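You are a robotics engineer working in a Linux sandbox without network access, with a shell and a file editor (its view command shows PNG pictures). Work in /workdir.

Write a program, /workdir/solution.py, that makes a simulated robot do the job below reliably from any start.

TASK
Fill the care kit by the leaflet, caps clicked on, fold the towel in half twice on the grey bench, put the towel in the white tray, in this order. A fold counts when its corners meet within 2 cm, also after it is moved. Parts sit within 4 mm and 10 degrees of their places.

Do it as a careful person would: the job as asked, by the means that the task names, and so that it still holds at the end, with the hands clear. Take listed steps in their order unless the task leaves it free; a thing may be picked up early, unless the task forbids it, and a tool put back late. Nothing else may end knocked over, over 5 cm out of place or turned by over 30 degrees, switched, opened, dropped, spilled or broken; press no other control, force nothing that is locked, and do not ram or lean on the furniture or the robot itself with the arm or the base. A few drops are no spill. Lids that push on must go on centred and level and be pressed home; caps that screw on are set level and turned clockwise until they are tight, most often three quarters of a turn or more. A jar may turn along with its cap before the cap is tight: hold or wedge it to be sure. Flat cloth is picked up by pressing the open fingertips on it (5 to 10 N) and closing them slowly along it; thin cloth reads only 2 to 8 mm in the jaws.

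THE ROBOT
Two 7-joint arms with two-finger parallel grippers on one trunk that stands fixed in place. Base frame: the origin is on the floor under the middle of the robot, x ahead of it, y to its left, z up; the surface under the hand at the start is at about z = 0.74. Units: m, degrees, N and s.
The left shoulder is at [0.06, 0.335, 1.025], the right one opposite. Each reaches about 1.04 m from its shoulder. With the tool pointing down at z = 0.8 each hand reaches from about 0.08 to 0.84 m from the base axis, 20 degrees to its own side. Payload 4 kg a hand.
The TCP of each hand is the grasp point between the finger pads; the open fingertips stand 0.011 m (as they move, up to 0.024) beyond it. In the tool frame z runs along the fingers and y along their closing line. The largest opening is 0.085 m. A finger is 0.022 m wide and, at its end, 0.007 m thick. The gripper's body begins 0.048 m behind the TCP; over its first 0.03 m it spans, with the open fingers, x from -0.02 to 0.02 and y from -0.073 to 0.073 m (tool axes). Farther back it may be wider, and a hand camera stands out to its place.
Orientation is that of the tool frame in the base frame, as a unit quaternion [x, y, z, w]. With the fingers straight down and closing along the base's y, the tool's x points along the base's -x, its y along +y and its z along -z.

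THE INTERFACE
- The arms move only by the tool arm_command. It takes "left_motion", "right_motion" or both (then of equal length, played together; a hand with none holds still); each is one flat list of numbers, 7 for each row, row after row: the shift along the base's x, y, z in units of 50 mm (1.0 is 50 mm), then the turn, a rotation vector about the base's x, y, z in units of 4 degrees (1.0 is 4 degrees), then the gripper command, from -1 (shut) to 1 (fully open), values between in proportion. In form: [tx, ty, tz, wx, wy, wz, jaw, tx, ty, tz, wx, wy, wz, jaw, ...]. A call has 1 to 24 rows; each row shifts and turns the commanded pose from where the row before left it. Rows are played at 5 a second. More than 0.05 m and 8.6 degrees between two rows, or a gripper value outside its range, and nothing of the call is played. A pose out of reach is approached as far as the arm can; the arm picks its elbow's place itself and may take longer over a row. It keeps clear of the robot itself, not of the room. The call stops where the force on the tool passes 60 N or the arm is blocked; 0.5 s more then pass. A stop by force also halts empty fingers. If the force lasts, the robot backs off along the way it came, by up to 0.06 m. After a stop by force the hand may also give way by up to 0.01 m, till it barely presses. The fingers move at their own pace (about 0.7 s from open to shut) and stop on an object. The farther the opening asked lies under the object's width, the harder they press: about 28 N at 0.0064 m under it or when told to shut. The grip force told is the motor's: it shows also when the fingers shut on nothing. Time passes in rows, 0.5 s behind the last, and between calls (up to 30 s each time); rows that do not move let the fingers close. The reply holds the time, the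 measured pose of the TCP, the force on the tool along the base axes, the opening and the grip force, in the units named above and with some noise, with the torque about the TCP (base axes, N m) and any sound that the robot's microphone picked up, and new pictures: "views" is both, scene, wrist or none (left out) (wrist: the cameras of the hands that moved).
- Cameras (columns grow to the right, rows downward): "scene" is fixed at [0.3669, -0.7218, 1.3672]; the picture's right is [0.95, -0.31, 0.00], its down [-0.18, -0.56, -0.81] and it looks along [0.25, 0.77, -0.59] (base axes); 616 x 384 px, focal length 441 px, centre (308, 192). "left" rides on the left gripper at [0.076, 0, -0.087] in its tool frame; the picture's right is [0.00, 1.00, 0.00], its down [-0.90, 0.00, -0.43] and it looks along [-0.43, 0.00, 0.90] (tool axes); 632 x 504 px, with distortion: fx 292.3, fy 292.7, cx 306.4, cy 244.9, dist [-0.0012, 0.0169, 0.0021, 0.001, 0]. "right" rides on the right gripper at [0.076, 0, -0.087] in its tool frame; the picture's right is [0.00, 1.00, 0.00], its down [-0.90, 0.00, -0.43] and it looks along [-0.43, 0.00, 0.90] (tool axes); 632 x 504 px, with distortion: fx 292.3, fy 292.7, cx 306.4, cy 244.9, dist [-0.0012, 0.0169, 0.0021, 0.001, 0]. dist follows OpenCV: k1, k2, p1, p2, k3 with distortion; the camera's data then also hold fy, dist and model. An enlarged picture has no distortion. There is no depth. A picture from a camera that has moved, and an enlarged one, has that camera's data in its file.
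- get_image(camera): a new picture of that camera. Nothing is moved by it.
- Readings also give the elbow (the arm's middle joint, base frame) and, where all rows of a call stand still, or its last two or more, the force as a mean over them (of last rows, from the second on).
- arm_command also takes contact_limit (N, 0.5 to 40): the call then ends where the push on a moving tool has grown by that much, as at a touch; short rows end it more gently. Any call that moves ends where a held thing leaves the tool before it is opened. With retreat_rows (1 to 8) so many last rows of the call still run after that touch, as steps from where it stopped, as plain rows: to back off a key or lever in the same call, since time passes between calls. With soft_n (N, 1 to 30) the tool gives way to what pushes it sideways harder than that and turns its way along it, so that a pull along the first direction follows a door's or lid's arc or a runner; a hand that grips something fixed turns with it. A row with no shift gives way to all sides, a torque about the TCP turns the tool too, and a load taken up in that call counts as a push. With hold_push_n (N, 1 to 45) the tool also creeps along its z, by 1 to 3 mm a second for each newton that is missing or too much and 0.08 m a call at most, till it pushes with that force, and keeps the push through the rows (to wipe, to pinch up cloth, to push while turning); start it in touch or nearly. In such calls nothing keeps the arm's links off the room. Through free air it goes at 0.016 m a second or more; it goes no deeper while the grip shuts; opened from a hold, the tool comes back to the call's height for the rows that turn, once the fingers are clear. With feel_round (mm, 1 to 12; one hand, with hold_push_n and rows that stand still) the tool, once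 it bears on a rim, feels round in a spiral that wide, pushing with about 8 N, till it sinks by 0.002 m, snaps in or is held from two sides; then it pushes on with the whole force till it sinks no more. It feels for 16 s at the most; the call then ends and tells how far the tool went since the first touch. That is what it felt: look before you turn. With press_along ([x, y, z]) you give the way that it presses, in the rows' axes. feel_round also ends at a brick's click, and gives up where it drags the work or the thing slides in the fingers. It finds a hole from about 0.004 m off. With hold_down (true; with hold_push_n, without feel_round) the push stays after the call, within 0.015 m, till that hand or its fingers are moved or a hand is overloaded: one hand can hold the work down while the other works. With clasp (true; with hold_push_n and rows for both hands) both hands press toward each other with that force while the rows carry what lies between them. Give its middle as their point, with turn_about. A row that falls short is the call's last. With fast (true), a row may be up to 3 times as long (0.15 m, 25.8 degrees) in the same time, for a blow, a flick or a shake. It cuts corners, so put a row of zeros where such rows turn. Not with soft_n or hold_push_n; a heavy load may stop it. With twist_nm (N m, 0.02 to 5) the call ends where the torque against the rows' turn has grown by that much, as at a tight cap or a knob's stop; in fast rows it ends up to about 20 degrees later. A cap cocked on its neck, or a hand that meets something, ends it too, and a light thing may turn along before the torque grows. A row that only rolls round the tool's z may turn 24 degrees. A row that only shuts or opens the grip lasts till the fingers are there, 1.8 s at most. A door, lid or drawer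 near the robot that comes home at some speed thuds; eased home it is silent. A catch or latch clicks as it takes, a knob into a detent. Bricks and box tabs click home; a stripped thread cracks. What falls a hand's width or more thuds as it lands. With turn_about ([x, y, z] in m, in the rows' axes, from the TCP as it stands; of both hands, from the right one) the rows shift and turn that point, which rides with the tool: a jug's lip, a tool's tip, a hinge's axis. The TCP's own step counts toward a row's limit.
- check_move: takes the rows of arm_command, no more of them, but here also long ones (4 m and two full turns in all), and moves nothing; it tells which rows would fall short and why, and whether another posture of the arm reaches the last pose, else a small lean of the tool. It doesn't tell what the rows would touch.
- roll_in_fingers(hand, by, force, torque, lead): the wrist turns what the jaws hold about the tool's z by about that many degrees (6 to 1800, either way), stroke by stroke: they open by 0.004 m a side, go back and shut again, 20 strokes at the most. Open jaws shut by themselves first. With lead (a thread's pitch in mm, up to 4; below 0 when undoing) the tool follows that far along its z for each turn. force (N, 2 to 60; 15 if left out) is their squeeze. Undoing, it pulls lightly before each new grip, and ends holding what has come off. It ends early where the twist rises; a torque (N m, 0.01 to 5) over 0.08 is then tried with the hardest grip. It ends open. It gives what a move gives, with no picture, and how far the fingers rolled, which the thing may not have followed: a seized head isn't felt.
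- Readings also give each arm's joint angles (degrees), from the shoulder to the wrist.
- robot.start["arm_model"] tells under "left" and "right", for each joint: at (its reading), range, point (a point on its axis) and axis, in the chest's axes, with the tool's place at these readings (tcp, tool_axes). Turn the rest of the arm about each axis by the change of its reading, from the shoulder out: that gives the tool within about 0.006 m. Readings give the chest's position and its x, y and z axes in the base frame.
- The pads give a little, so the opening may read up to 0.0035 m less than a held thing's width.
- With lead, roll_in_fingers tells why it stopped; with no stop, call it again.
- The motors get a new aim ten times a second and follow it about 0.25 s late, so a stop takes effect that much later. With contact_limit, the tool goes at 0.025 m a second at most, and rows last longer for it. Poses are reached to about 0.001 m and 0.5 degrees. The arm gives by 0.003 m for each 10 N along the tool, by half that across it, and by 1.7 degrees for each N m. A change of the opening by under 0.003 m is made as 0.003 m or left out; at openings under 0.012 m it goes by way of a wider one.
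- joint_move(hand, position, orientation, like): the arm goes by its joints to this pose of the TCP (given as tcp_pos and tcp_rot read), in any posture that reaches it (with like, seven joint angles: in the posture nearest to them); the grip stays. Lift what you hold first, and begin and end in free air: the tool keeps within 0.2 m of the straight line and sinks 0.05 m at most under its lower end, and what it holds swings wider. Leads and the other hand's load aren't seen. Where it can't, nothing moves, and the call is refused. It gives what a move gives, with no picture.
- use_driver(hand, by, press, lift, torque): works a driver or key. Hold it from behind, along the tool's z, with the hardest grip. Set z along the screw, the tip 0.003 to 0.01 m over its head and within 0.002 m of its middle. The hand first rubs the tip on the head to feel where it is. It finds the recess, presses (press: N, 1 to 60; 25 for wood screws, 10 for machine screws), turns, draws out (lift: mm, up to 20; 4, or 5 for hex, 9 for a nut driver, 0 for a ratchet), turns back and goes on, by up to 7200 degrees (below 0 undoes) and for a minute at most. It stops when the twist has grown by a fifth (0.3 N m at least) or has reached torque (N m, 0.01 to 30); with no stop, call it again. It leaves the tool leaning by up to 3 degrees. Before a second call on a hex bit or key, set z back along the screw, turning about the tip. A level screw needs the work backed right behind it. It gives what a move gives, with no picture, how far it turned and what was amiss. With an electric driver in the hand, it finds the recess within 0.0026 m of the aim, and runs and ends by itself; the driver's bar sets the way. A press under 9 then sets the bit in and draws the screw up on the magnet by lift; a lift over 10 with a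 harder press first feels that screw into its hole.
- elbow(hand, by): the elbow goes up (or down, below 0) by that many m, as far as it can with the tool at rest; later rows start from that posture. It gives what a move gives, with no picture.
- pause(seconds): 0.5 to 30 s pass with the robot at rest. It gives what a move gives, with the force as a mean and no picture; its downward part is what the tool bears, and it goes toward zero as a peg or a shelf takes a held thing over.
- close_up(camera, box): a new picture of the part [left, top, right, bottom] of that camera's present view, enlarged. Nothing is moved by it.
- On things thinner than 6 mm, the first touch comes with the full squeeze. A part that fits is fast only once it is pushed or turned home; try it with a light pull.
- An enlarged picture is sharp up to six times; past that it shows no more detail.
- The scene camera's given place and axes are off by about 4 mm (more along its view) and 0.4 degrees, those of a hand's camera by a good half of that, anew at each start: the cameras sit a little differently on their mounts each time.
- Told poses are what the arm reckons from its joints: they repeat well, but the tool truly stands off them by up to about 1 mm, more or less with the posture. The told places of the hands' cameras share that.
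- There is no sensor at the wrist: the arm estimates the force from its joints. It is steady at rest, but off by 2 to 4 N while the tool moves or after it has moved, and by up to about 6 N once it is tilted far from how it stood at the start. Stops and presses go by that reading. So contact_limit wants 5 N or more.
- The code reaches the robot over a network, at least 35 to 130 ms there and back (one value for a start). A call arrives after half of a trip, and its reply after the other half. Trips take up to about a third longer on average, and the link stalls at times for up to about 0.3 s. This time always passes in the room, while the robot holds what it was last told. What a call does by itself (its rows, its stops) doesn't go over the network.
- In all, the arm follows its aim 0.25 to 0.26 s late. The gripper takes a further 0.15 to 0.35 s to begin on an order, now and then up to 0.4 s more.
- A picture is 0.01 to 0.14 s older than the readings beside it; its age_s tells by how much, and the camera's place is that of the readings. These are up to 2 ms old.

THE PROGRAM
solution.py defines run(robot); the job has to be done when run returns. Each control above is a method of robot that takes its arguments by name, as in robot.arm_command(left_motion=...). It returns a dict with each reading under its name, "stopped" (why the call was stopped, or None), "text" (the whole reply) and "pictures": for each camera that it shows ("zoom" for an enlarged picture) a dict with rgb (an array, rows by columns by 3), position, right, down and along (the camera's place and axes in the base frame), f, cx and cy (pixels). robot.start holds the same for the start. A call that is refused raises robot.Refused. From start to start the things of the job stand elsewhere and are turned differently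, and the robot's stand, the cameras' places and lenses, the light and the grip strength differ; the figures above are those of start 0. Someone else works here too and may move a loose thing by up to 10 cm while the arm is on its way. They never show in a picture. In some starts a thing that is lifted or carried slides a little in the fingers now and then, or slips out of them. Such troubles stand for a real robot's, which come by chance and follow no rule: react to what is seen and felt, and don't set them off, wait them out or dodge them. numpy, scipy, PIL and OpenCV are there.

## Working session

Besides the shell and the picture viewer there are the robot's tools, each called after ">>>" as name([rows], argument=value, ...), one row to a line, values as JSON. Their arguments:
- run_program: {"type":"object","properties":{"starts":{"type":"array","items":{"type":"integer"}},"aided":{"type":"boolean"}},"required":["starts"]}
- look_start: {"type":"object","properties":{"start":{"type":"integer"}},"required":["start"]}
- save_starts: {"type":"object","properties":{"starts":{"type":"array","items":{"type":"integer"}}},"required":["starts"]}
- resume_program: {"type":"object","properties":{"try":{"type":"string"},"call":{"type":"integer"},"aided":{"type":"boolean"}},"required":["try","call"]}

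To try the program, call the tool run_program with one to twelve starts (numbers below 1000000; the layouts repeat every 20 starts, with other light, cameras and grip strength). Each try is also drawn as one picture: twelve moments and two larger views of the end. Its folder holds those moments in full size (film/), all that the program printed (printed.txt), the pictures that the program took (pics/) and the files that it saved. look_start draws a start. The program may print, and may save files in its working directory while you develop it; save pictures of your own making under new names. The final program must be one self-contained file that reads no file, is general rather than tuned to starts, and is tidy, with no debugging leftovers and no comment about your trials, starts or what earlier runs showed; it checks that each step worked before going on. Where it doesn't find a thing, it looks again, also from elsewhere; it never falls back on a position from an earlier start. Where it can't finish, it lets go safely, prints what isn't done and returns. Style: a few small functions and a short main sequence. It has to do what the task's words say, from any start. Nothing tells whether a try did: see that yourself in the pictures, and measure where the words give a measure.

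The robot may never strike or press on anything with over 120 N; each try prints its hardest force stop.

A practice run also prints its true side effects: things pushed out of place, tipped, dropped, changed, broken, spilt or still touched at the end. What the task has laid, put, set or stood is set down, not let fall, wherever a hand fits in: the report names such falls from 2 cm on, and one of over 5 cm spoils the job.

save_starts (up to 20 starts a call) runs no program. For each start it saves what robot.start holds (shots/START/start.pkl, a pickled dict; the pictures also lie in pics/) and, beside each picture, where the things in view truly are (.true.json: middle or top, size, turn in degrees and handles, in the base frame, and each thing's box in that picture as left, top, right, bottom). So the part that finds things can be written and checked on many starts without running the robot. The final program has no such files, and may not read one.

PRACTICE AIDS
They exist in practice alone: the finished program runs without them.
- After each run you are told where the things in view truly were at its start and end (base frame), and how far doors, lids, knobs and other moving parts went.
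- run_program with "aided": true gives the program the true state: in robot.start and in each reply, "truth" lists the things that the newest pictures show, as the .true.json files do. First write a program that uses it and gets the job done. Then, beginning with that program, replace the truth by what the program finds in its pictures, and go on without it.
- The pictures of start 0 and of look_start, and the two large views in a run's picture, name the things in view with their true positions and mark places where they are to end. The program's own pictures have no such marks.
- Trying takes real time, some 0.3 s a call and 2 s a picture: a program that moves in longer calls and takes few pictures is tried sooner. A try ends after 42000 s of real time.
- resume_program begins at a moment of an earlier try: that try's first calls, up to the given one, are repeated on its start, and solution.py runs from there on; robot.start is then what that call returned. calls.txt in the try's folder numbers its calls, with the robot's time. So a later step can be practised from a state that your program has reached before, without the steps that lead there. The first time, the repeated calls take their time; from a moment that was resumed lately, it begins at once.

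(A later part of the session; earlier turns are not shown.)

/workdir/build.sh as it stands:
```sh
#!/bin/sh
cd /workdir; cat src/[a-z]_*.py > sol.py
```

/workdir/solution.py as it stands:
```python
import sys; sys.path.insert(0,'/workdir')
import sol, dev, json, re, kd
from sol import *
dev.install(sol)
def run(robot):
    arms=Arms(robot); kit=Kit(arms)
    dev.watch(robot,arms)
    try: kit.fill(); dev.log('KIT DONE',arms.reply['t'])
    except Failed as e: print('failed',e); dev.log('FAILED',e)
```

```bash
cd /workdir && cat src/c_towel.py; cat exp_towel1.py
```

```text
# ---------------------------------------------------------------- the towel

TOWEL_SIDE = 0.30
BITE = 0.036
INSET = 0.017


def towel_mask(picture):
    """The orange patches of a picture with their paler sheen, but without the wooden floor."""
    rgb = balanced(picture)
    warm = np.log(rgb[..., 0] / rgb[..., 2])
    core = cv2.erode((warm > 0.85).astype(np.uint8), np.ones((3, 3))) > 0
    mask = core.copy()
    for level in (0.7, 0.55, 0.42, 0.3):
        labels, count = ndimage.label(warm > level)
        sizes = np.bincount(labels.ravel())
        share = np.bincount(labels[mask], minlength=count + 1) / np.maximum(sizes, 1)
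        share[0] = 0.0
        mask |= share[labels] > (0.2 if level > 0.6 else 0.65)
    return mask.astype(np.float32)


def outline(plan, mask):
    """The outline of the largest patch, counter-clockwise, one point a millimetre, and its area."""
    contours, _ = cv2.findContours((mask > 0.5).astype(np.uint8), cv2.RETR_EXTERNAL, cv2.CHAIN_APPROX_NONE)
    if not contours:
        return None, 0.0
    points = plan.place(max(contours, key=cv2.contourArea)[:, 0, ::-1])
    area = 0.5 * np.sum(points[:, 0] * np.roll(points[:, 1], -1) - points[:, 1] * np.roll(points[:, 0], -1))
    points = ndimage.gaussian_filter1d(points[::1 if area > 0 else -1], 1.5, axis=0, mode="wrap")
    points = np.vstack([points, points[:1]])
    run = np.r_[0, np.cumsum(np.linalg.norm(np.diff(points, axis=0), axis=1))]
    even = np.arange(0, max(run[-1], 0.002), 0.001)
    return np.stack([np.interp(even, run, points[:, k]) for k in (0, 1)], axis=1), abs(area)


def line_through(points):
    """A point and the direction of the best line, and the points' scatter about it."""
    middle = points.mean(axis=0)
    direction = np.linalg.svd(points - middle, full_matrices=False)[2][0]
    direction *= np.sign(direction @ (points[-1] - points[0])) or 1.0
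    return middle, direction, np.std((points - middle) @ across(direction))


def crossing(p, u, q, v):
    return p + u * ((q - p) @ across(v)) / (u @ across(v))


class Tip:
    """A convex bend of the outline, with how much it looks like a corner of the towel."""

    def __init__(self, points, index):
        self.index = index
        before = line_through(points.take(range(index - 45, index - 5), axis=0, mode="wrap"))
        after = line_through(points.take(range(index + 6, index + 46), axis=0, mode="wrap"))
        self.angle = 180.0 - wrap(bearing(after[1]) - bearing(before[1]))
        self.inward = unit(across(before[1]) + across(after[1]))
        self.place = points[index]
        self.quality = 0.0
        if 50 < self.angle < 135:
            apex = crossing(*before[:2], *after[:2])
            gap = np.linalg.norm(apex - points[index])
            self.quality = np.exp(-0.5 * (((self.angle - 90) / 14) ** 2 + (max(gap - 0.003, 0) / 0.004) ** 2
                                          + (max(before[2], after[2]) / 0.0015) ** 2))
            if gap < 0.006:
                self.place = apex


def tips(points):
    ahead, behind = np.roll(points, -16, axis=0) - points, points - np.roll(points, 16, axis=0)
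    turn = np.degrees(np.arctan2(behind[:, 0] * ahead[:, 1] - behind[:, 1] * ahead[:, 0], (ahead * behind).sum(axis=1)))
    peaks = (turn == ndimage.maximum_filter1d(turn, 31, mode="wrap")) & (turn > 28)
    return [Tip(points, int(i)) for i in np.flatnonzero(peaks)]


def pair_worth(points, a, b):
    """How likely it is that the outline from tip a on to tip b is one whole edge of the towel."""
    run = (b.index - a.index) % len(points) / 1000
    span = np.linalg.norm(b.place - a.place)
    if not 0.10 < span < TOWEL_SIDE + 0.025:
        return 0.0
    straight = np.exp(-max(run / span - 1.04, 0) * 3) * np.exp(-max(run - TOWEL_SIDE - 0.03, 0) / 0.05)
    return (0.3 + a.quality + b.quality + a.quality * b.quality) * (0.1 + straight) * span / TOWEL_SIDE


def flat_corners(points, area):
    """The four corners if the outline is that of the open towel, else None."""
    best = sorted(sorted(tips(points), key=lambda t: -t.quality)[:4], key=lambda t: t.index)
    if len(best) < 4 or min(t.quality for t in best) < 0.15 or area < 0.93 * TOWEL_SIDE ** 2:
        return None
    corners = np.array([t.place for t in best])
    sides = np.linalg.norm(corners - np.roll(corners, 1, axis=0), axis=1)
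    diagonals = np.linalg.norm(corners[:2] - corners[2:], axis=1) / np.sqrt(2)
    return corners if np.abs(np.r_[sides, diagonals] - TOWEL_SIDE).max() < 0.014 else None


class Towel:
    def __init__(self, arms, bench_z, spot):
        self.arms, self.z, self.spot = arms, bench_z, np.asarray(spot, float)

    def look(self, centre):
        """Outline and area of the towel, seen from above with the left hand's camera."""
        arms = self.arms
        yaw = min((90, 180, 270), key=lambda y: abs(y - arms.pose["left"][3]))
        goal = view_pose("left", at_height(centre, self.z), 0.45, yaw, 9, 16.5)
        aside = pose([min(centre[0], 0.5), min(centre[1] - 0.38, -0.25), self.z + 0.28], 225)
        arms.move({"left": goal, "right": aside}, step=0.05, views="wrist")
        picture = arms.reply["pictures"]["left"]
        plan = Plan(centre, 0.35, 0.001, self.z + 0.002)
        return outline(plan, plan.draw(picture, towel_mask(picture)))

    def touch_pose(self, xy, yaw, lean, opening, up=0.0):
        """The pose with the lowest edge of the fingertips up above the bench at xy."""
        p = pose(at_height(xy, self.z + up), yaw, lean, opening)
        p[:3] -= finger_length(opening) * rotation(p).apply(UP)
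        p[2] += 0.008 * np.sin(np.radians(np.linalg.norm(lean)))
        return p

    def pair_poses(self, points, yaw, lean, opening, up=0.0, flat=True):
        """Poses of both hands at two points, leant apart by lean degrees or as the reach needs."""
        axis = unit(points["left"] - points["right"])
        poses = {}
        for hand in HANDS:
            apart = -SIDE[hand] * axis
            p = self.touch_pose(points[hand], yaw, lean * apart, opening, up)
            away = unit(points[hand] - SHOULDER[hand][:2])
            p = within_reach(hand, p, axis * np.sign(axis @ away) if flat else away)
            poses[hand] = self.touch_pose(points[hand], yaw, p[4:6], opening, up)
        return poses

    def pinch(self, poses, layers=1):
        """Press the open fingertips on the cloth and close them along it."""
        arms = self.arms
        arms.move({h: changed(p, 0.07 * UP) for h, p in poses.items()}, step=0.05, rest=2)
        free = {h: arms.force(h)[2] for h in poses}
        poses = {h: changed(p, (0.001 * layers - 0.0025) * UP) for h, p in poses.items()}
        arms.move({h: changed(p, 0.012 * UP) for h, p in poses.items()}, poses, step=0.02, rest=2)
        self.note("down")
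        for h, p in poses.items():
            p[2] += np.clip((arms.force(h)[2] - free[h] - 8) * 0.0003, -0.003, 0.006)
        rise = {h: finger_length(0.0) - finger_length(p[6]) for h, p in poses.items()}
        paths = {h: [changed(p, rise[h] * UP * min(1, (4 - k) / 3), opening=p[6] * k / 4) for k in self.steps] for h, p in poses.items()}
        if self.wiggle:
            for path in paths.values():
                for p in path[::2]:
                    p[3] += 1.0
        arms.play(paths)
        self.note("shut")

    def note(self, tag):
        pass

    def take_pair(self, a, b):
        """Pinch two points, one with each hand. Returns the yaw that has the hands side by side."""
        angle = (bearing(b - a) + 20) % 180 - 20
        points = dict(zip(HANDS, sorted((a, b), key=lambda p: -p @ heading(angle))))
        turned = 180.0 if angle <= 115 else 0.0
        lean = np.clip((0.22 - np.linalg.norm(b - a)) * 160, 0, 18)
        poses = self.pair_poses(points, angle + turned, lean, BITE)
        high = {h: changed(p, 0.18 * UP + 0.03 * SIDE[h] * at_height(heading(angle), 0.0)) for h, p in poses.items()}
        self.arms.move({h: within_reach(h, p) for h, p in high.items()}, step=0.05)
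        self.pinch(poses)
        return 90.0 + turned

    def tip_places(self):
        poses = self.arms.pose
        return {h: (p[:3] + finger_length(0.0) * rotation(p).apply(UP))[:2] for h, p in poses.items()}

    def side_by_side(self, x, up, span, yaw):
        points = {h: np.array([x, self.spot[1] + SIDE[h] * span / 2]) for h in HANDS}
        return self.pair_poses(points, yaw, np.clip((0.22 - span) * 160, 0, 18), 0.0, up, flat=False)

    def glide(self, *goals, speed=0.025):
        """Move through the goals with a gentle start and stop, so that the towel does not swing."""
        hands = list(goals[0])
        nodes = np.array([[self.arms.pose[h] for h in hands]] + [[goal[h] for h in hands] for goal in goals])
        spans = np.abs(np.diff(nodes, axis=0))
        cost = np.maximum(np.linalg.norm(spans[..., :3], axis=-1) / speed,
                          (spans[..., 3] + np.linalg.norm(spans[..., 4:6], axis=-1)) / 8).max(axis=1)
        run = np.r_[0, np.cumsum(cost + 1e-6)]
        pace = np.convolve(np.ones(int(np.ceil(run[-1]))), np.ones(4) / 4)
        reached = np.cumsum(pace) / pace.sum() * run[-1]
        return self.arms.play({h: [np.array([np.interp(r, run, column) for column in nodes[:, k].T]) for r in reached]
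                               for k, h in enumerate(hands)})

    def lift_taut(self, a, b):
        arms = self.arms
        yaw = self.take_pair(a, b)
        span = np.linalg.norm(b - a) - 0.01
        near = self.spot[0] - 0.17
        self.glide({h: changed(p, 0.05 * UP) for h, p in arms.pose.items()}, self.side_by_side(near, 0.32, span, yaw), speed=0.04)
        self.note("lifted")
        if min(arms.width(h) for h in HANDS) < 0.001:
            self.glide(self.side_by_side(near + 0.3, 0.02, span, yaw))
            self.let_go(HANDS, [0.015, 0.0])
            return None, yaw
        arms.move(self.side_by_side(near, 0.32, 0.36, yaw), step=0.005, contact_limit=5)
        self.note("taut")
        ends = self.tip_places()
        span = np.linalg.norm(ends["left"] - ends["right"]) - 0.004
        print("span", round(span, 3))
        return span, yaw

    def seen_corner(self, hand, near, inward):
        """The corner of the towel on the bench near a point, as that hand's camera sees it."""
        picture = self.arms.picture(hand)
        plan = Plan(near, 0.16, 0.001, self.z + 0.004)
        points, _ = outline(plan, plan.draw(picture, towel_mask(picture)))
        found = [t for t in tips(points) if t.inward @ inward > 0.7 and np.linalg.norm(t.place - near) < 0.1]
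        print("   corner", hand, [(t.place.round(3).tolist(), round(t.angle), round(float(t.quality), 2)) for t in found])
        return min(found, key=lambda t: t.place @ inward, default=None)

    def spread_pass(self, a, b, fold):
        """Lift the towel by two points, pull it taut between them and lay it out away from the robot."""
        arms = self.arms
        span, yaw = self.lift_taut(a, b)
        if span is None:
            return False
        near = self.spot[0] - 0.17
        hang = TOWEL_SIDE - INSET - BITE / 2
        if not fold:
            self.glide(self.side_by_side(near + 0.30, 0.06, span, yaw), self.side_by_side(near + 0.32, 0.012, span, yaw))
            self.note("laid")
            self.let_go(HANDS, [0.015, 0.0])
            return False
        self.glide(self.side_by_side(near, hang + 0.015, span, yaw), self.side_by_side(near + 0.12, hang - 0.045, span, yaw),
                   self.side_by_side(near + 0.27, hang - 0.16, span, yaw))
        self.note("half")
        inward = {h: unit([1, -SIDE[h]]) for h in HANDS}
        ends = {h: self.seen_corner(h, np.array([near + 0.08, self.spot[1] + SIDE[h] * TOWEL_SIDE / 2]), inward[h]).place for h in HANDS}
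        for back, up in ((0.045, 0.06), (0.0, 0.012)):
            along = unit(ends["left"] - ends["right"])
            middle = (ends["left"] + ends["right"]) / 2 - across(along) * (INSET + BITE / 2 + back)
            points = {h: middle + SIDE[h] * along * span / 2 for h in HANDS}
            self.glide(self.pair_poses(points, yaw + bearing(along) - 90, 0, 0.0, up, flat=False), speed=0.02)
            self.note("back")
            if back:
                ends = {h: self.seen_corner(h, ends[h], inward[h]).place for h in HANDS}
        self.let_go(HANDS, 0.015 * across(along))
        self.note("folded")
        return True

    def let_go(self, hands, onward):
        arms = self.arms
        arms.move({h: changed(arms.pose[h], at_height(onward, 0.003), opening=0.045) for h in hands}, rest=2)
        arms.move({h: changed(arms.pose[h], at_height(onward, 0.03)) for h in hands},
                  {h: changed(arms.pose[h], at_height(onward, 0.1)) for h in hands}, step=0.025)

    def spread(self, centre):
        for _ in range(5):
            points, area = self.look(centre)
            self.note(f"look area {area:.4f}")
            found = tips(points)
            print([(t.place.round(3).tolist(), round(t.angle), round(float(t.quality), 2)) for t in found])
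            a, b = max(((a, b) for a in found for b in found if a is not b), key=lambda ab: pair_worth(points, *ab))
            body_ahead = -20 < bearing(a.place - b.place) < 160
            fold = body_ahead and min(a.quality, b.quality) > 0.2 and np.linalg.norm(a.place - b.place) > TOWEL_SIDE - 0.03
            print("pair", a.place.round(3), b.place.round(3), round(pair_worth(points, a, b), 2), body_ahead, fold)
            if self.spread_pass(a.place + 1.414 * INSET * a.inward, b.place + 1.414 * INSET * b.inward, fold):
                return True
            centre = self.spot
        return None
import sys; sys.path.insert(0,'/workdir')
import sol, dev
from sol import *
dev.install(sol)
def run(robot):
    arms=Arms(robot); s=dev.start_no()
    bx,by=dev.BENCH[s%20]
    tw=Towel(arms,0.74,[bx-0.396+0.215,by+0.42])
    tw.steps,tw.wiggle={1:((3,2,1,0,0),True),4:((2,0),False),8:((0,),False),15:((3,2,1,0,0),True),18:((2,0),False),2:((3,2,1,0,0),True)}[s%20]
    if not tw.spread(dev.truth(robot.start,'towel')['centre'][:2]): return
    pts,area=tw.look(tw.spot); tw.note('after1')
    dev.log([(t.place.round(3).tolist(), round(t.angle), round(float(t.quality), 2)) for t in tips(pts)])
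```

```bash
cd /workdir && ./build.sh && python3 fake.py 3 2>&1 | tail -20
```

```text
  found purple cap [0.462, 0.121, 0.003]
  found green cap [0.485, 0.162, 0.001]
  found blue cap [0.401, 0.004, 0.0]
mist bottle
  see mist bottle 0.64 0.99
  see mist bottle 0.64 0.99
survey [0.5305, -0.4161, 346.3398] [-0.  -0.2  0.5 -1.4 -0.3 -0.1] 0.9
  found orange lid [0.455, 0.015, 0.002]
  found mist bottle [0.402, 0.033, 0.001]
  found blower [0.384, 0.006, 0.003]
  found dropper [0.045, 0.125, 0.004]
  found swab tube [0.454, 0.001, 0.023]
  found brush [0.147, 0.001, 0.004]
  found grease pot [0.106, 0.001, 0.004]
  found purple cap [0.463, 0.121, 0.003]
  found green cap [0.485, 0.163, 0.001]
  found blue cap [0.401, 0.03, 0.074]
failed the mist bottle is not in its place
FAILED the mist bottle is not in its place
calls 58 t 110.99999999999997
```

>>> run_program(starts=[30,24,28,29,32,33,36,37], aided=true)

```text
start 30: the program ran to its end; ended at 315 s after 152 calls; force stops 0; side effects: none; picture: runs/015_start30/film.png
truly, at the start (base frame, m): white tray middle [0.36, -0.478, 0.751], turned 17.0 degrees; lens mist bottle middle [0.416, -0.457, 0.781], turned 17.0 degrees; black dust blower middle [0.308, -0.492, 0.79], turned 17.0 degrees; anti-fog dropper middle [0.32, -0.551, 0.774], turned 17.0 degrees; seal grease pot middle [0.377, -0.533, 0.761], turned 17.0 degrees; purple lens brush middle [0.434, -0.516, 0.773], turned 17.0 degrees; yellow swab tube middle [0.366, -0.472, 0.775], turned 17.0 degrees; blue mist cap middle [0.33, -0.606, 0.756], turned 17.0 degrees; green dropper cap middle [0.458, -0.567, 0.754], turned 17.0 degrees; orange grease lid middle [0.375, -0.593, 0.749], turned 17.0 degrees; purple brush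 cap middle [0.42, -0.579, 0.757], turned 17.0 degrees; towel middle [0.396, -0.045, 0.769], its own corners [[0.502, -0.066, 0.744], [0.443, 0.029, 0.741], [0.315, -0.055, 0.741], [0.375, -0.122, 0.741]], 28% lying open; grey bench top [0.598, -0.386, 0.74], turned 90.0 degrees; white tray top [0.376, -0.531, 0.744], turned 17.0 degrees; care kit leaflet middle [0.721, -0.254, 0.873], turned -98.0 degrees; teal t-shirt middle [0.607, -0.906, 0.772], its own corners (two of the hem, then the upper outer ends) [[0.593, -0.821, 0.742], [0.611, -0.898, 0.741], [0.509, -0.954, 0.741], [0.681, -0.849, 0.741]], the middle of its top edge [0.579, -0.996, 0.742], 21% lying open
truly, at the end (base frame, m): white tray middle [0.362, -0.462, 0.751], turned 13.0 degrees; lens mist bottle middle [0.272, -0.354, 0.783], turned 5.0 degrees; black dust blower middle [0.334, -0.341, 0.792], turned 13.0 degrees; anti-fog dropper middle [0.397, -0.326, 0.776], turned 13.0 degrees; seal grease pot middle [0.284, -0.408, 0.763], turned 5.0 degrees; purple lens brush middle [0.347, -0.396, 0.775], turned 12.0 degrees; yellow swab tube middle [0.409, -0.38, 0.777], turned 13.0 degrees; blue mist cap middle [0.264, -0.385, 0.774], turned 9.0 degrees; green dropper cap middle [0.397, -0.326, 0.8], turned 11.0 degrees; orange grease lid middle [0.284, -0.408, 0.78], turned 4.0 degrees; purple brush cap middle [0.347, -0.396, 0.795], turned 10.0 degrees; towel middle [0.396, -0.045, 0.769], its own corners [[0.502, -0.066, 0.744], [0.443, 0.029, 0.741], [0.315, -0.055, 0.741], [0.375, -0.122, 0.741]], 28% lying open; grey bench top [0.598, -0.386, 0.74], turned 90.0 degrees; white tray top [0.374, -0.515, 0.744], turned 13.0 degrees; care kit leaflet middle [0.721, -0.254, 0.873], turned -98.0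 degrees
failed the blue cap is not in its place

start 24: the program ran to its end; ended at 216 s after 104 calls; force stops 0; side effects: none; picture: runs/015_start24/film.png
truly, at the start (base frame, m): white tray middle [0.471, -0.333, 0.751], turned -21.0 degrees; lens mist bottle middle [0.529, -0.351, 0.781], turned -21.0 degrees; black dust blower middle [0.421, -0.312, 0.79], turned -21.0 degrees; anti-fog dropper middle [0.394, -0.365, 0.774], turned -21.0 degrees; seal grease pot middle [0.45, -0.387, 0.761], turned -21.0 degrees; purple lens brush middle [0.506, -0.409, 0.773], turned -21.0 degrees; yellow swab tube middle [0.479, -0.332, 0.775], turned -21.0 degrees; blue mist cap middle [0.369, -0.415, 0.756], turned -21.0 degrees; green dropper cap middle [0.494, -0.464, 0.754], turned -21.0 degrees; orange grease lid middle [0.412, -0.432, 0.749], turned -21.0 degrees; purple brush cap middle [0.456, -0.449, 0.757], turned -21.0 degrees; towel middle [0.496, 0.055, 0.766], its own corners [[0.594, 0.018, 0.742], [0.575, 0.106, 0.741], [0.416, 0.062, 0.742], [0.464, -0.017, 0.741]], 29% lying open; grey bench top [0.698, -0.286, 0.74], turned 90.0 degrees; white tray top [0.451, -0.384, 0.744], turned -21.0 degrees
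truly, at the end (base frame, m): white tray middle [0.471, -0.333, 0.751], turned -21.0 degrees; lens mist bottle middle [0.456, -0.195, 0.783], turned -23.0 degrees; black dust blower middle [0.516, -0.217, 0.792], turned -21.0 degrees; anti-fog dropper middle [0.576, -0.241, 0.776], turned -20.0 degrees; seal grease pot middle [0.436, -0.244, 0.763], turned -20.0 degrees; purple lens brush middle [0.496, -0.268, 0.775], turned -21.0 degrees; yellow swab tube middle [0.556, -0.289, 0.777], turned -21.0 degrees; blue mist cap middle [0.456, -0.195, 0.812], turned -21.0 degrees; green dropper cap middle [0.576, -0.241, 0.8], turned -20.0 degrees; orange grease lid middle [0.436, -0.244, 0.78], turned -21.0 degrees; purple brush cap middle [0.496, -0.268, 0.795], turned -19.0 degrees; towel middle [0.496, 0.055, 0.766], its own corners [[0.594, 0.018, 0.742], [0.575, 0.106, 0.741], [0.416, 0.062, 0.742], [0.464, -0.017, 0.741]], 29% lying open; white tray top [0.451, -0.384, 0.744], turned -21.0 degrees; care kit leaflet middle [0.824, -0.148, 0.873], turned -85.0 degrees

start 28: the program ran to its end; ended at 298 s after 137 calls; force stops 0; side effects: none; picture: runs/015_start28/film.png
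truly, at the start (base frame, m): white tray middle [0.346, -0.428, 0.751], turned -10.0 degrees; lens mist bottle middle [0.406, -0.434, 0.781], turned -10.0 degrees; black dust blower middle [0.293, -0.417, 0.79], turned -10.0 degrees; anti-fog dropper middle [0.277, -0.475, 0.774], turned -10.0 degrees; seal grease pot middle [0.336, -0.485, 0.761], turned -10.0 degrees; purple lens brush middle [0.395, -0.495, 0.773], turned -10.0 degrees; yellow swab tube middle [0.353, -0.425, 0.775], turned -10.0 degrees; blue mist cap middle [0.261, -0.529, 0.756], turned -10.0 degrees; green dropper cap middle [0.393, -0.552, 0.754], turned -10.0 degrees; orange grease lid middle [0.308, -0.537, 0.749], turned -10.0 degrees; purple brush cap middle [0.354, -0.545, 0.757], turned -10.0 degrees; towel middle [0.402, 0.022, 0.769], its own corners [[0.505, -0.005, 0.744], [0.477, 0.084, 0.741], [0.321, 0.021, 0.742], [0.375, -0.054, 0.741]], 29% lying open; grey bench top [0.598, -0.336, 0.74], turned 90.0 degrees; white tray top [0.336, -0.482, 0.744], turned -10.0 degrees; care kit leaflet middle [0.722, -0.206, 0.873], turned -85.0 degrees
truly, at the end (base frame, m): white tray middle [0.367, -0.383, 0.751], turned -17.0 degrees; lens mist bottle middle [0.343, -0.246, 0.783], turned -20.0 degrees; black dust blower middle [0.403, -0.265, 0.792], turned -16.0 degrees; anti-fog dropper middle [0.465, -0.285, 0.776], turned -18.0 degrees; seal grease pot middle [0.33, -0.295, 0.769], turned -55.0 degrees; purple lens brush middle [0.387, -0.319, 0.775], turned -17.0 degrees; yellow swab tube middle [0.448, -0.336, 0.777], turned -18.0 degrees; green dropper cap middle [0.465, -0.285, 0.8], turned -18.0 degrees; orange grease lid middle [0.337, -0.293, 0.784], turned -59.0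 degrees; purple brush cap middle [0.387, -0.319, 0.795], turned -18.0 degrees; towel middle [0.402, 0.022, 0.769], its own corners [[0.505, -0.005, 0.744], [0.477, 0.084, 0.741], [0.321, 0.021, 0.742], [0.375, -0.054, 0.741]], 29% lying open; grey bench top [0.598, -0.336, 0.74], turned 90.0 degrees; white tray top [0.35, -0.436, 0.744], turned -17.0 degrees; care kit leaflet middle [0.722, -0.206, 0.873], turned -85.0 degrees
failed the blue cap is not in its place

start 29: the program ran to its end; ended at 232 s after 109 calls; force stops 0; side effects: none; picture: runs/015_start29/film.png
truly, at the start (base frame, m): white tray middle [0.533, -0.183, 0.751], turned -176.0 degrees; lens mist bottle middle [0.473, -0.191, 0.781], turned -176.0 degrees; black dust blower middle [0.587, -0.181, 0.79], turned -176.0 degrees; anti-fog dropper middle [0.589, -0.121, 0.774], turned -176.0 degrees; seal grease pot middle [0.529, -0.125, 0.761], turned -176.0 degrees; purple lens brush middle [0.47, -0.129, 0.773], turned -176.0 degrees; yellow swab tube middle [0.526, -0.187, 0.775], turned -176.0 degrees; blue mist cap middle [0.592, -0.065, 0.756], turned -176.0 degrees; green dropper cap middle [0.458, -0.073, 0.754], turned -176.0 degrees; orange grease lid middle [0.545, -0.068, 0.749], turned -176.0 degrees; purple brush cap middle [0.498, -0.071, 0.757], turned -176.0 degrees; towel middle [0.571, 0.153, 0.77], its own corners [[0.656, 0.087, 0.745], [0.645, 0.192, 0.741], [0.492, 0.176, 0.742], [0.519, 0.091, 0.741]], 28% lying open; grey bench top [0.748, -0.236, 0.74], turned 90.0 degrees; white tray top [0.53, -0.128, 0.744], turned -176.0 degrees
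truly, at the end (base frame, m): white tray middle [0.533, -0.183, 0.751], turned -176.0 degrees; lens mist bottle middle [0.604, -0.303, 0.783], turned -176.0 degrees; black dust blower middle [0.542, -0.306, 0.792], turned -176.0 degrees; anti-fog dropper middle [0.477, -0.31, 0.776], turned -176.0 degrees; seal grease pot middle [0.601, -0.25, 0.763], turned -176.0 degrees; purple lens brush middle [0.538, -0.251, 0.775], turned -175.0 degrees; yellow swab tube middle [0.474, -0.258, 0.777], turned -176.0 degrees; blue mist cap middle [0.604, -0.303, 0.812], turned -176.0 degrees; green dropper cap middle [0.477, -0.31, 0.8], turned -176.0 degrees; orange grease lid middle [0.601, -0.25, 0.78], turned -177.0 degrees; purple brush cap middle [0.538, -0.251, 0.795], turned -176.0 degrees; towel middle [0.571, 0.153, 0.77], its own corners [[0.656, 0.087, 0.745], [0.645, 0.192, 0.741], [0.492, 0.176, 0.742], [0.519, 0.091, 0.741]], 28% lying open; grey bench top [0.748, -0.236, 0.74], turned 90.0 degrees; white tray top [0.53, -0.128, 0.744], turned -176.0 degrees; care kit leaflet middle [0.868, -0.1, 0.873], turned -90.0 degrees

start 32: the program ran to its end; ended at 227 s after 112 calls; force stops 0; side effects: none; picture: runs/015_start32/film.png
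truly, at the start (base frame, m): white tray middle [0.419, -0.351, 0.751], turned -99.0 degrees; lens mist bottle middle [0.414, -0.411, 0.781], turned -99.0 degrees; black dust blower middle [0.43, -0.298, 0.79], turned -99.0 degrees; anti-fog dropper middle [0.371, -0.282, 0.774], turned -99.0 degrees; seal grease pot middle [0.362, -0.342, 0.761], turned -99.0 degrees; purple lens brush middle [0.352, -0.401, 0.773], turned -99.0 degrees; yellow swab tube middle [0.422, -0.358, 0.775], turned -99.0 degrees; blue mist cap middle [0.317, -0.268, 0.756], turned -99.0 degrees; green dropper cap middle [0.296, -0.4, 0.754], turned -99.0 degrees; orange grease lid middle [0.31, -0.314, 0.749], turned -99.0 degrees; purple brush cap middle [0.302, -0.361, 0.757], turned -99.0 degrees; towel middle [0.463, 0.112, 0.769], its own corners [[0.533, 0.032, 0.743], [0.544, 0.137, 0.741], [0.391, 0.149, 0.742], [0.4, 0.061, 0.741]], 28% lying open; grey bench top [0.598, -0.336, 0.74], turned 90.0 degrees; white tray top [0.365, -0.342, 0.744], turned -99.0 degrees; care kit leaflet middle [0.721, -0.206, 0.873], turned -85.0 degrees
truly, at the end (base frame, m): white tray middle [0.419, -0.351, 0.751], turned -99.0 degrees; lens mist bottle middle [0.551, -0.308, 0.783], turned -99.0 degrees; black dust blower middle [0.542, -0.37, 0.792], turned -99.0 degrees; anti-fog dropper middle [0.532, -0.434, 0.776], turned -100.0 degrees; seal grease pot middle [0.498, -0.3, 0.763], turned -99.0 degrees; purple lens brush middle [0.487, -0.362, 0.775], turned -99.0 degrees; yellow swab tube middle [0.478, -0.426, 0.777], turned -99.0 degrees; blue mist cap middle [0.551, -0.308, 0.812], turned -99.0 degrees; green dropper cap middle [0.532, -0.434, 0.8], turned -103.0 degrees; orange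 grease lid middle [0.498, -0.3, 0.78], turned -100.0 degrees; purple brush cap middle [0.487, -0.362, 0.795], turned -101.0 degrees; towel middle [0.463, 0.112, 0.769], its own corners [[0.533, 0.032, 0.743], [0.544, 0.137, 0.741], [0.391, 0.149, 0.742], [0.4, 0.061, 0.741]], 28% lying open; grey bench top [0.598, -0.336, 0.74], turned 90.0 degrees; white tray top [0.365, -0.342, 0.744], turned -99.0 degrees; care kit leaflet middle [0.721, -0.206, 0.873], turned -85.0 degrees

start 33: the program ran to its end; ended at 230 s after 105 calls; force stops 0; side effects: none; picture: runs/015_start33/film.png
truly, at the start (base frame, m): white tray middle [0.503, -0.4, 0.751], turned -90.0 degrees; lens mist bottle middle [0.507, -0.46, 0.781], turned -90.0 degrees; black dust blower middle [0.505, -0.346, 0.79], turned -90.0 degrees; anti-fog dropper middle [0.445, -0.34, 0.774], turned -90.0 degrees; seal grease pot middle [0.445, -0.4, 0.761], turned -90.0 degrees; purple lens brush middle [0.445, -0.46, 0.773], turned -90.0 degrees; yellow swab tube middle [0.507, -0.407, 0.775], turned -90.0 degrees; blue mist cap middle [0.389, -0.334, 0.756], turned -90.0 degrees; green dropper cap middle [0.389, -0.468, 0.754], turned -90.0 degrees; orange grease lid middle [0.389, -0.381, 0.749], turned -90.0 degrees; purple brush cap middle [0.389, -0.428, 0.757], turned -90.0 degrees; towel middle [0.531, 0.025, 0.768], its own corners [[0.625, -0.022, 0.744], [0.596, 0.074, 0.741], [0.448, 0.036, 0.741], [0.487, -0.046, 0.741]], 29% lying open; grey bench top [0.698, -0.336, 0.74], turned 90.0 degrees; white tray top [0.448, -0.4, 0.744], turned -90.0 degrees; care kit leaflet middle [0.825, -0.217, 0.873], turned -85.0 degrees
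truly, at the end (base frame, m): white tray middle [0.503, -0.4, 0.751], turned -90.0 degrees; lens mist bottle middle [0.626, -0.335, 0.783], turned -90.0 degrees; black dust blower middle [0.627, -0.4, 0.792], turned -90.0 degrees; anti-fog dropper middle [0.627, -0.463, 0.776], turned -91.0 degrees; seal grease pot middle [0.574, -0.337, 0.763], turned -90.0 degrees; purple lens brush middle [0.572, -0.399, 0.775], turned -77.0 degrees; yellow swab tube middle [0.574, -0.463, 0.777], turned -90.0 degrees; blue mist cap middle [0.626, -0.335, 0.812], turned -90.0 degrees; green dropper cap middle [0.627, -0.463, 0.8], turned -90.0 degrees; orange grease lid middle [0.574, -0.337, 0.78], turned -90.0 degrees; purple brush cap middle [0.572, -0.399, 0.795], turned -90.0 degrees; towel middle [0.531, 0.025, 0.768], its own corners [[0.625, -0.022, 0.744], [0.596, 0.074, 0.741], [0.448, 0.036, 0.741], [0.487, -0.046, 0.741]], 29% lying open; grey bench top [0.698, -0.336, 0.74], turned 90.0 degrees; white tray top [0.448, -0.4, 0.744], turned -90.0 degrees; care kit leaflet middle [0.825, -0.217, 0.873], turned -85.0 degrees

start 36: the program ran to its end; ended at 295 s after 142 calls; force stops 0; side effects: none; picture: runs/015_start36/film.png
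truly, at the start (base frame, m): white tray middle [0.538, -0.286, 0.751], turned -148.0 degrees; lens mist bottle middle [0.489, -0.321, 0.781], turned -148.0 degrees; black dust blower middle [0.585, -0.26, 0.79], turned -148.0 degrees; anti-fog dropper middle [0.559, -0.205, 0.774], turned -148.0 degrees; seal grease pot middle [0.508, -0.237, 0.761], turned -148.0 degrees; purple lens brush middle [0.457, -0.269, 0.773], turned -148.0 degrees; yellow swab tube middle [0.534, -0.293, 0.775], turned -148.0 degrees; blue mist cap middle [0.534, -0.155, 0.756], turned -148.0 degrees; green dropper cap middle [0.42, -0.225, 0.754], turned -148.0 degrees; orange grease lid middle [0.494, -0.18, 0.749], turned -148.0 degrees; purple brush cap middle [0.454, -0.204, 0.757], turned -148.0 degrees; towel middle [0.635, 0.043, 0.769], its own corners [[0.728, -0.009, 0.744], [0.707, 0.091, 0.741], [0.554, 0.055, 0.742], [0.591, -0.025, 0.741]], 28% lying open; grey bench top [0.748, -0.336, 0.74], turned 90.0 degrees; white tray top [0.509, -0.24, 0.744], turned -148.0 degrees
truly, at the end (base frame, m): white tray middle [0.539, -0.286, 0.751], turned -148.0 degrees; lens mist bottle middle [0.657, -0.358, 0.783], turned -148.0 degrees; black dust blower middle [0.605, -0.391, 0.792], turned -148.0 degrees; anti-fog dropper middle [0.55, -0.426, 0.776], turned -148.0 degrees; seal grease pot middle [0.631, -0.312, 0.763], turned -144.0 degrees; purple lens brush middle [0.575, -0.344, 0.775], turned -151.0 degrees; yellow swab tube middle [0.52, -0.379, 0.777], turned -148.0 degrees; blue mist cap middle [0.657, -0.358, 0.812], turned -148.0 degrees; green dropper cap middle [0.55, -0.426, 0.8], turned -156.0 degrees; orange grease lid middle [0.631, -0.312, 0.78],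 turned -153.0 degrees; purple brush cap middle [0.575, -0.344, 0.795], turned -148.0 degrees; towel middle [0.635, 0.043, 0.769], its own corners [[0.728, -0.009, 0.744], [0.707, 0.091, 0.741], [0.554, 0.055, 0.742], [0.591, -0.025, 0.741]], 28% lying open; grey bench top [0.748, -0.336, 0.74], turned 90.0 degrees; white tray top [0.509, -0.24, 0.744], turned -148.0 degrees; care kit leaflet middle [0.868, -0.2, 0.873], turned -90.0 degrees

start 37: the program ran to its end; ended at 208 s after 104 calls; force stops 0; side effects: none; picture: runs/015_start37/film.png
truly, at the start (base frame, m): white tray middle [0.55, -0.323, 0.751], turned 31.0 degrees; lens mist bottle middle [0.599, -0.288, 0.781], turned 31.0 degrees; black dust blower middle [0.503, -0.349, 0.79], turned 31.0 degrees; anti-fog dropper middle [0.529, -0.404, 0.774], turned 31.0 degrees; seal grease pot middle [0.58, -0.372, 0.761], turned 31.0 degrees; purple lens brush middle [0.632, -0.341, 0.773], turned 31.0 degrees; yellow swab tube middle [0.554, -0.316, 0.775], turned 31.0 degrees; blue mist cap middle [0.553, -0.454, 0.756], turned 31.0 degrees; green dropper cap middle [0.667, -0.385, 0.754], turned 31.0 degrees; orange grease lid middle [0.593, -0.43, 0.749], turned 31.0 degrees; purple brush cap middle [0.633, -0.406, 0.757], turned 31.0 degrees; towel middle [0.6, 0.142, 0.771], its own corners [[0.697, 0.094, 0.744], [0.667, 0.192, 0.741], [0.521, 0.15, 0.742], [0.561, 0.069, 0.741]], 28% lying open; grey bench top [0.748, -0.236, 0.74], turned 90.0 degrees; white tray top [0.579, -0.37, 0.744], turned 31.0 degrees; care kit leaflet middle [0.872, -0.126, 0.873], turned -99.0 degrees
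truly, at the end (base frame, m): white tray middle [0.55, -0.323, 0.751], turned 31.0 degrees; lens mist bottle middle [0.431, -0.251, 0.783], turned 29.0 degrees; black dust blower middle [0.486, -0.217, 0.792], turned 31.0 degrees; anti-fog dropper middle [0.54, -0.184, 0.776], turned 31.0 degrees; seal grease pot middle [0.459, -0.295, 0.763], turned 30.0 degrees; purple lens brush middle [0.516, -0.264, 0.775], turned 33.0 degrees; yellow swab tube middle [0.567, -0.23, 0.777], turned 31.0 degrees; blue mist cap middle [0.431, -0.251, 0.812], turned 31.0 degrees; green dropper cap middle [0.54, -0.184, 0.8], turned 31.0 degrees; orange grease lid middle [0.459, -0.295, 0.78], turned 31.0 degrees; purple brush cap middle [0.516, -0.264, 0.795], turned 32.0 degrees; towel middle [0.6, 0.142, 0.771], its own corners [[0.697, 0.094, 0.744], [0.667, 0.192, 0.741], [0.521, 0.15, 0.742], [0.561, 0.069, 0.741]], 28% lying open; grey bench top [0.748, -0.236, 0.74], turned 90.0 degrees; white tray top [0.579, -0.37, 0.744], turned 31.0 degrees; care kit leaflet middle [0.872, -0.126, 0.873], turned -99.0 degrees
```

```bash
cd /workdir && for s in 30 28 36; do echo == $s; grep -n -E "MOVED|!!|failed|FAILED|felt|survey" runs/015_start$s/log.txt | cut -c1-260 | head -30; done; echo; grep -h -E "aimerr|above" runs/015_start{24,29,32,33,37}/log.txt | tr '\n' ' ' | cut -c1-2500
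```

```text
== 30
1:survey [0.361, -0.4775, 17.0142] [-0.4 -0.6  0.7 -2.  -1.3 -0.1] 0.97
20:!! fell short {'right': [0.263, -0.378, 0.791, 165.316, 0.0, 0.0, 0.023]}
22:!! fell short {'right': [0.265, -0.379, 0.815, 165.409, -0.213, 0.143, 0.023]}
23:  felt
124:!! fell short {'right': [0.264, -0.378, 0.856, 194.999, 0.0, 0.0, 0.017]}
130:!! fell short {'right': [0.265, -0.378, 0.797, 194.999, 0.0, 0.0, 0.017]}
131:  MOVED white tray [0.36, -0.478, 0.751] [0.362, -0.464, 0.751] 17.0 13.0 0 t 218.2 tcp [0.2652, -0.3779, 0.8234]
132:  MOVED lens mist bottle [0.263, -0.378, 0.783] [0.277, -0.35, 0.786] 15.0 3.0 20 t 218.2 tcp [0.2652, -0.3779, 0.8234]
133:  MOVED black dust blower [0.323, -0.36, 0.792] [0.333, -0.345, 0.792] 17.0 13.0 0 t 218.2 tcp [0.2652, -0.3779, 0.8234]
134:  MOVED anti-fog dropper [0.385, -0.34, 0.776] [0.395, -0.328, 0.776] 17.0 13.0 0 t 218.2 tcp [0.2652, -0.3779, 0.8234]
135:  MOVED seal grease pot [0.278, -0.429, 0.763] [0.283, -0.412, 0.763] 14.0 6.0 0 t 218.2 tcp [0.2652, -0.3779, 0.8234]
136:  MOVED purple lens brush [0.34, -0.414, 0.775] [0.346, -0.399, 0.775] 17.0 13.0 0 t 218.2 tcp [0.2652, -0.3779, 0.8234]
137:  MOVED yellow swab tube [0.401, -0.393, 0.777] [0.408, -0.382, 0.777] 17.0 13.0 0 t 218.2 tcp [0.2652, -0.3779, 0.8234]
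138:  MOVED green dropper cap [0.385, -0.34, 0.8] [0.395, -0.328, 0.8] 15.0 11.0 0 t 218.2 tcp [0.2652, -0.3779, 0.8234]
139:  MOVED orange grease lid [0.278, -0.429, 0.78] [0.283, -0.412, 0.78] 14.0 5.0 0 t 218.2 tcp [0.2652, -0.3779, 0.8234]
140:  MOVED purple brush cap [0.34, -0.414, 0.795] [0.346, -0.399, 0.795] 14.0 11.0 0 t 218.2 tcp [0.2652, -0.3779, 0.8234]
142:  MOVED lens mist bottle [0.277, -0.35, 0.786] [0.278, -0.346, 0.786] 2.0 2.0 21 t 221.6 tcp [0.2637, -0.3791, 0.8184]
143:  MOVED black dust blower [0.333, -0.344, 0.792] [0.334, -0.341, 0.792] 13.0 13.0 0 t 221.6 tcp [0.2637, -0.3791, 0.8184]
144:  MOVED seal grease pot [0.283, -0.412, 0.763] [0.284, -0.408, 0.763] 6.0 5.0 0 t 221.6 tcp [0.2637, -0.3791, 0.8184]
145:  MOVED purple lens brush [0.346, -0.399, 0.775] [0.347, -0.396, 0.775] 13.0 12.0 0 t 221.6 tcp [0.2637, -0.3791, 0.8184]
146:  MOVED orange grease lid [0.283, -0.412, 0.78] [0.284, -0.408, 0.78] 5.0 4.0 0 t 221.6 tcp [0.2637, -0.3791, 0.8184]
147:  MOVED purple brush cap [0.346, -0.399, 0.795] [0.347, -0.396, 0.795] 10.0 10.0 0 t 221.6 tcp [0.2637, -0.3791, 0.8184]
150:survey [0.363, -0.461, 12.6717] [-0.5 -0.4  0.7 -1.4 -0.8 -0.5] 0.92
154:  MOVED lens mist bottle [0.278, -0.346, 0.786] [0.275, -0.349, 0.785] 2.0 2.0 12 t 245.6 tcp [0.2647, -0.3776, 0.8256]
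155:  MOVED lens mist bottle [0.276, -0.349, 0.785] [0.272, -0.354, 0.783] 3.0 5.0 0 t 247.8 tcp [0.2654, -0.378, 0.8772]
156:  MOVED blue mist cap [0.264, -0.38, 0.774] [0.264, -0.385, 0.774] 15.0 9.0 0 t 247.8 tcp [0.2654, -0.378, 0.8772]
157:survey [0.3629, -0.461, 12.7141] [-0.6 -0.7  0.7 -2.2 -0.9 -0.8] 0.93
161:survey [0.3628, -0.4609, 12.6372] [-0.6 -0.5  0.7 -2.  -1.   0.1] 0.93
165:survey [0.3629, -0.4609, 12.6124] [-0.6 -0.7  0.6 -2.3 -1.4  0.5] 0.93
167:FAILED the blue cap is not in its place
== 28
1:survey [0.3442, -0.4269, 350.1421] [ 0.9  1.8  2.6 -1.5  1.6  1.5] 0.97
43:!! stopped in row 3 (right hand): it sank and bears again, or is held from two sides; the commanded pose is now the measured one {'right': [0.43, -0.318, 0.806, 131.074, 0.199, 0.161, 0.016]}
44:  felt
123:!! fell short {'right': [0.303, -0.295, 0.858, 171.955, 0.0, 0.0, 0.017]}
129:  MOVED white tray [0.346, -0.428, 0.751] [0.367, -0.383, 0.751] -10.0 -17.0 0 t 215.4 tcp [0.3008, -0.2954, 0.8008]
130:  MOVED lens mist bottle [0.304, -0.296, 0.783] [0.343, -0.246, 0.783] -13.0 -20.0 0 t 215.4 tcp [0.3008, -0.2954, 0.8008]
131:  MOVED black dust blower [0.367, -0.306, 0.792] [0.403, -0.265, 0.792] -9.0 -16.0 0 t 215.4 tcp [0.3008, -0.2954, 0.8008]
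132:  MOVED anti-fog dropper [0.431, -0.318, 0.776] [0.465, -0.285, 0.776] -11.0 -18.0 0 t 215.4 tcp [0.3008, -0.2954, 0.8008]
133:  MOVED seal grease pot [0.294, -0.348, 0.763] [0.33, -0.296, 0.767] -9.0 -52.0 19 t 215.4 tcp [0.3008, -0.2954, 0.8008]
134:  MOVED purple lens brush [0.359, -0.361, 0.775] [0.387, -0.319, 0.775] -10.0 -17.0 0 t 215.4 tcp [0.3008, -0.2954, 0.8008]
135:  MOVED yellow swab tube [0.42, -0.37, 0.777] [0.448, -0.336, 0.777] -10.0 -18.0 0 t 215.4 tcp [0.3008, -0.2954, 0.8008]
136:  MOVED green dropper cap [0.431, -0.318, 0.8] [0.465, -0.285, 0.8] -10.0 -18.0 0 t 215.4 tcp [0.3008, -0.2954, 0.8008]
137:  MOVED orange grease lid [0.294, -0.348, 0.78] [0.334, -0.293, 0.783] -13.0 -56.0 19 t 215.4 tcp [0.3008, -0.2954, 0.8008]
138:  MOVED purple brush cap [0.359, -0.361, 0.795] [0.387, -0.319, 0.795] -10.0 -18.0 0 t 215.4 tcp [0.3008, -0.2954, 0.8008]
139:  MOVED orange grease lid [0.334, -0.293, 0.783] [0.337, -0.293, 0.784] -56.0 -59.0 24 t 217.4 tcp [0.303, -0.2951, 0.8249]
142:  MOVED blue mist cap [0.2, -0.328, 0.248] [0.727, -0.435, 0.057] 109.0 -75.0 89 t 221.3 tcp [0.3019, -0.295, 0.8762]
145:survey [0.3657, -0.382, 342.5936] [ 0.6  1.4  2.4 -3.2  1.6  0.9] 0.94
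148:survey [0.3658, -0.382, 342.588] [ 0.8  1.2  2.4 -3.5  1.5  1.2] 0.95
151:survey [0.3656, -0.382, 342.5922] [ 0.6  1.4  2.6 -3.1  1.8  1. ] 0.95
154:survey [0.3657, -0.382, 342.6366] [ 0.4  1.7  2.5 -2.   2.6  0.8] 0.96
156:FAILED the blue cap is not in its place
== 36
1:survey [0.5385, -0.2853, 211.7726] [ 1.1 -1.4 -0.3 -1.1  3.5 -1.1] 0.97
60:!! stopped in row 11 (right hand): the held thing left the tool; the commanded pose is now the measured one {'right': [0.576, -0.344, 0.814, 161.606, 0.0, 0.0, 0.013]}
61:survey [0.5386, -0.2855, 211.8395] [ 1.3 -1.6 -0.5 -1.5  3.4 -2.3] 0.94
83:!! stopped in row 7 (right hand): the held thing left the tool; the commanded pose is now the measured one {'right': [0.63, -0.311, 0.81, 264.49, 0.0, 0.0, 0.025]}
84:survey [0.5386, -0.2853, 211.8052] [ 0.9 -1.2 -0.5 -0.1  4.2 -1.3] 0.94
99:!! stopped in row 3 (right hand): it sank and bears again, or is held from two sides; the commanded pose is now the measured one {'right': [0.632, -0.313, 0.802, 154.234, -0.112, 0.026, 0.025]}
100:  felt
113:!! stopped in row 3 (right hand): it sank and bears again, or is held from two sides; the commanded pose is now the measured one {'right': [0.576, -0.344, 0.822, 174.498, 0.12, 0.109, 0.013]}
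114:  felt

  above 0.0   above -0.0001   above -0.0003   above -0.001   above -0.0003   above 0.0001   aimerr [-0.3, -0.7] 0   above 0.0014   aimerr [-1.6, -0.2] 0   above 0.0013   aimerr [0.6, -0.2] 0   above 0.0011   aimerr [0.6, 0.8] 0   above 0.0014   above -0.0002   above -0.0002   above 0.0002   above 0.0   above 0.0001   above -0.0003   aimerr [0.6, -0.8] 0   above 0.0079   aimerr [0.8, 0.2] 0   above 0.0014   aimerr [0.3, -0.8] 0   above 0.0016   aimerr [-0.1, -0.6] 0   above 0.0014   above -0.0005   above -0.0005   above -0.0006   above -0.0001   above -0.0007   above -0.0006   aimerr [-0.3, 0.4] 0   above 0.0009   aimerr [-0.4, 0.1] 0   above 0.001   aimerr [-0.1, -1.0] 0   above 0.001   aimerr [0.2, -0.0] 0   above 0.001   above 0.0001   above -0.0002   above 0.0005   above -0.0001   above 0.0   above 0.0001   aimerr [-1.6, -0.0] 0   above 0.0076   aimerr [-0.5, -0.4] 0   above 0.0018   aimerr [-0.2, 0.1] 0   above 0.0014   aimerr [-0.4, 0.1] 0   above 0.0014   above -0.0004   above 0.0   above 0.0001   above -0.0001   above -0.0001   above -0.0001   aimerr [-0.7, 0.4] 0   above 0.0014   aimerr [-1.0, 0.6] 0   above 0.0016   aimerr [-0.3, 0.7] 0   above 0.0013   aimerr [-0.7, -0.5] 0   above 0.0013 
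```

```bash
cd /workdir && sed -n 14,30p runs/015_start30/log.txt | cut -c1-220; sed -n 118,142p runs/015_start30/log.txt | grep -v MOVED | cut -c1-220; echo ==== 28; sed -n 116,144p runs/015_start28/log.txt | grep -v MOVED| cut -c1-220; echo === 36;  sed -n 52,62p runs/015_start36/log.txt | cut -c1-200; sed -n 76,100p runs/015_start36/log.txt | cut -c1-200; ls runs/015_start30; tail -30 runs/015_start28/calls.txt | cut -c1-250 | head -5
```

```text
  see mist bottle 0.57 1.0
  route [0.024, 0.024]
  see mist bottle 0.49 0.98
  tray [ 0.  -0.1  0.2] 0.8
  aim [[-0.0, -0.6, -0.1], [0.0, 0.0, 0.0]]
  true tilt 0
!! fell short {'right': [0.263, -0.378, 0.791, 165.316, 0.0, 0.0, 0.023]}
  above 0.0187
!! fell short {'right': [0.265, -0.379, 0.815, 165.409, -0.213, 0.143, 0.023]}
  felt
  tray [ 0.1  0.1 -0.1] 0.85
  see mist bottle 0.7 0.96
blower
  see blower 0.66 0.99
  see blower 0.58 1.0
  route [0.024, 0.024]
  see blower 0.4 0.94
  see green cap 0.58 0.94
    ['heard: snap'] 200.1
blue cap
  see blue cap 0.67 0.95
  see blue cap 0.56 0.99
  route [0.024, 0.082]
!! fell short {'right': [0.264, -0.378, 0.856, 194.999, 0.0, 0.0, 0.017]}
  see blue cap 0.51 1.0
  tray [0.6 0.1 0. ] 0.78
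  see mist bottle 0.57 0.86
  aim [[0.0, -0.2, 0.5], [0.1, 0.2, -0.0]]
  aimerr [1.4, 0.7] 0
!! fell short {'right': [0.265, -0.378, 0.797, 194.999, 0.0, 0.0, 0.017]}
  above -0.0069
==== 28
    ['heard: snap'] 196.6
  tray [-0.1 -0.2 -0. ] 0.81
  see green cap 0.6 0.73
blue cap
  see blue cap 0.65 0.93
  see blue cap 0.54 0.97
  route [0.024, 0.082]
!! fell short {'right': [0.303, -0.295, 0.858, 171.955, 0.0, 0.0, 0.017]}
  see blue cap 0.48 0.99
  tray [0.  0.4 0.1] 0.59
  see mist bottle 0.0 0.11
  aim [[0.0, -0.4, 0.3], [0.0, 0.0, 0.0]]
  aimerr [0.1, -0.8] 0
  above -0.0069
    ['heard: thud, thud'] 221.3
  tray [ 1.8 -0.1 -1.1] 0.37
  see blue cap 0.08 0.1
=== 36
  true tilt 1
  above -0.0004
  tray [ 0.2  0.5 -0.1] 0.8
  see swab tube 0.62 0.83
brush
  see brush 0.6 0.42
  see brush 0.55 0.59
  route [0.024, 0.024]
!! stopped in row 11 (right hand): the held thing left the tool; the commanded pose is now the measured one {'right': [0.576, -0.344, 0.814, 161.606, 0.0, 0.0, 0.013]}
survey [0.5386, -0.2855, 211.8395] [ 1.3 -1.6 -0.5 -1.5  3.4 -2.3] 0.94
  found orange lid [0.456, 0.03, 0.023]
  above -0.0002
  tray [-0.3 -0.2  0.1] 0.81
  see brush 0.42 0.27
grease pot
  see grease pot 0.38 0.9
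  see grease pot 0.46 0.96
  route [0.024, 0.024]
!! stopped in row 7 (right hand): the held thing left the tool; the commanded pose is now the measured one {'right': [0.63, -0.311, 0.81, 264.49, 0.0, 0.0, 0.025]}
survey [0.5386, -0.2853, 211.8052] [ 0.9 -1.2 -0.5 -0.1  4.2 -1.3] 0.94
  found orange lid [0.465, 0.027, 0.034]
  found grease pot [0.086, 0.001, 0.003]
  found purple cap [0.404, 0.025, 0.026]
  found green cap [0.443, 0.123, 0.004]
  found blue cap [0.432, 0.052, 0.024]
grease pot
  see grease pot 0.44 0.93
  see grease pot 0.44 0.99
  route [0.024, 0.024]
  see grease pot 0.46 0.95
  tray [ 0.1 -0.1 -0. ] 0.74
  aim [[-0.0, -0.9, -0.4], [0.0, 0.0, 0.0]]
  true tilt 0
  above 0.0133
!! stopped in row 3 (right hand): it sank and bears again, or is held from two sides; the commanded pose is now the measured one {'right': [0.632, -0.313, 0.802, 154.234, -0.112, 0.026, 0.025]}
  felt
calls.txt
film
film.png
log.txt
pics
printed.txt
solution.py
108 219.9 s arm_command
109 221.3 s arm_command
110 223.2 s arm_command
111 226.5 s arm_command
112 229.9 s arm_command
```

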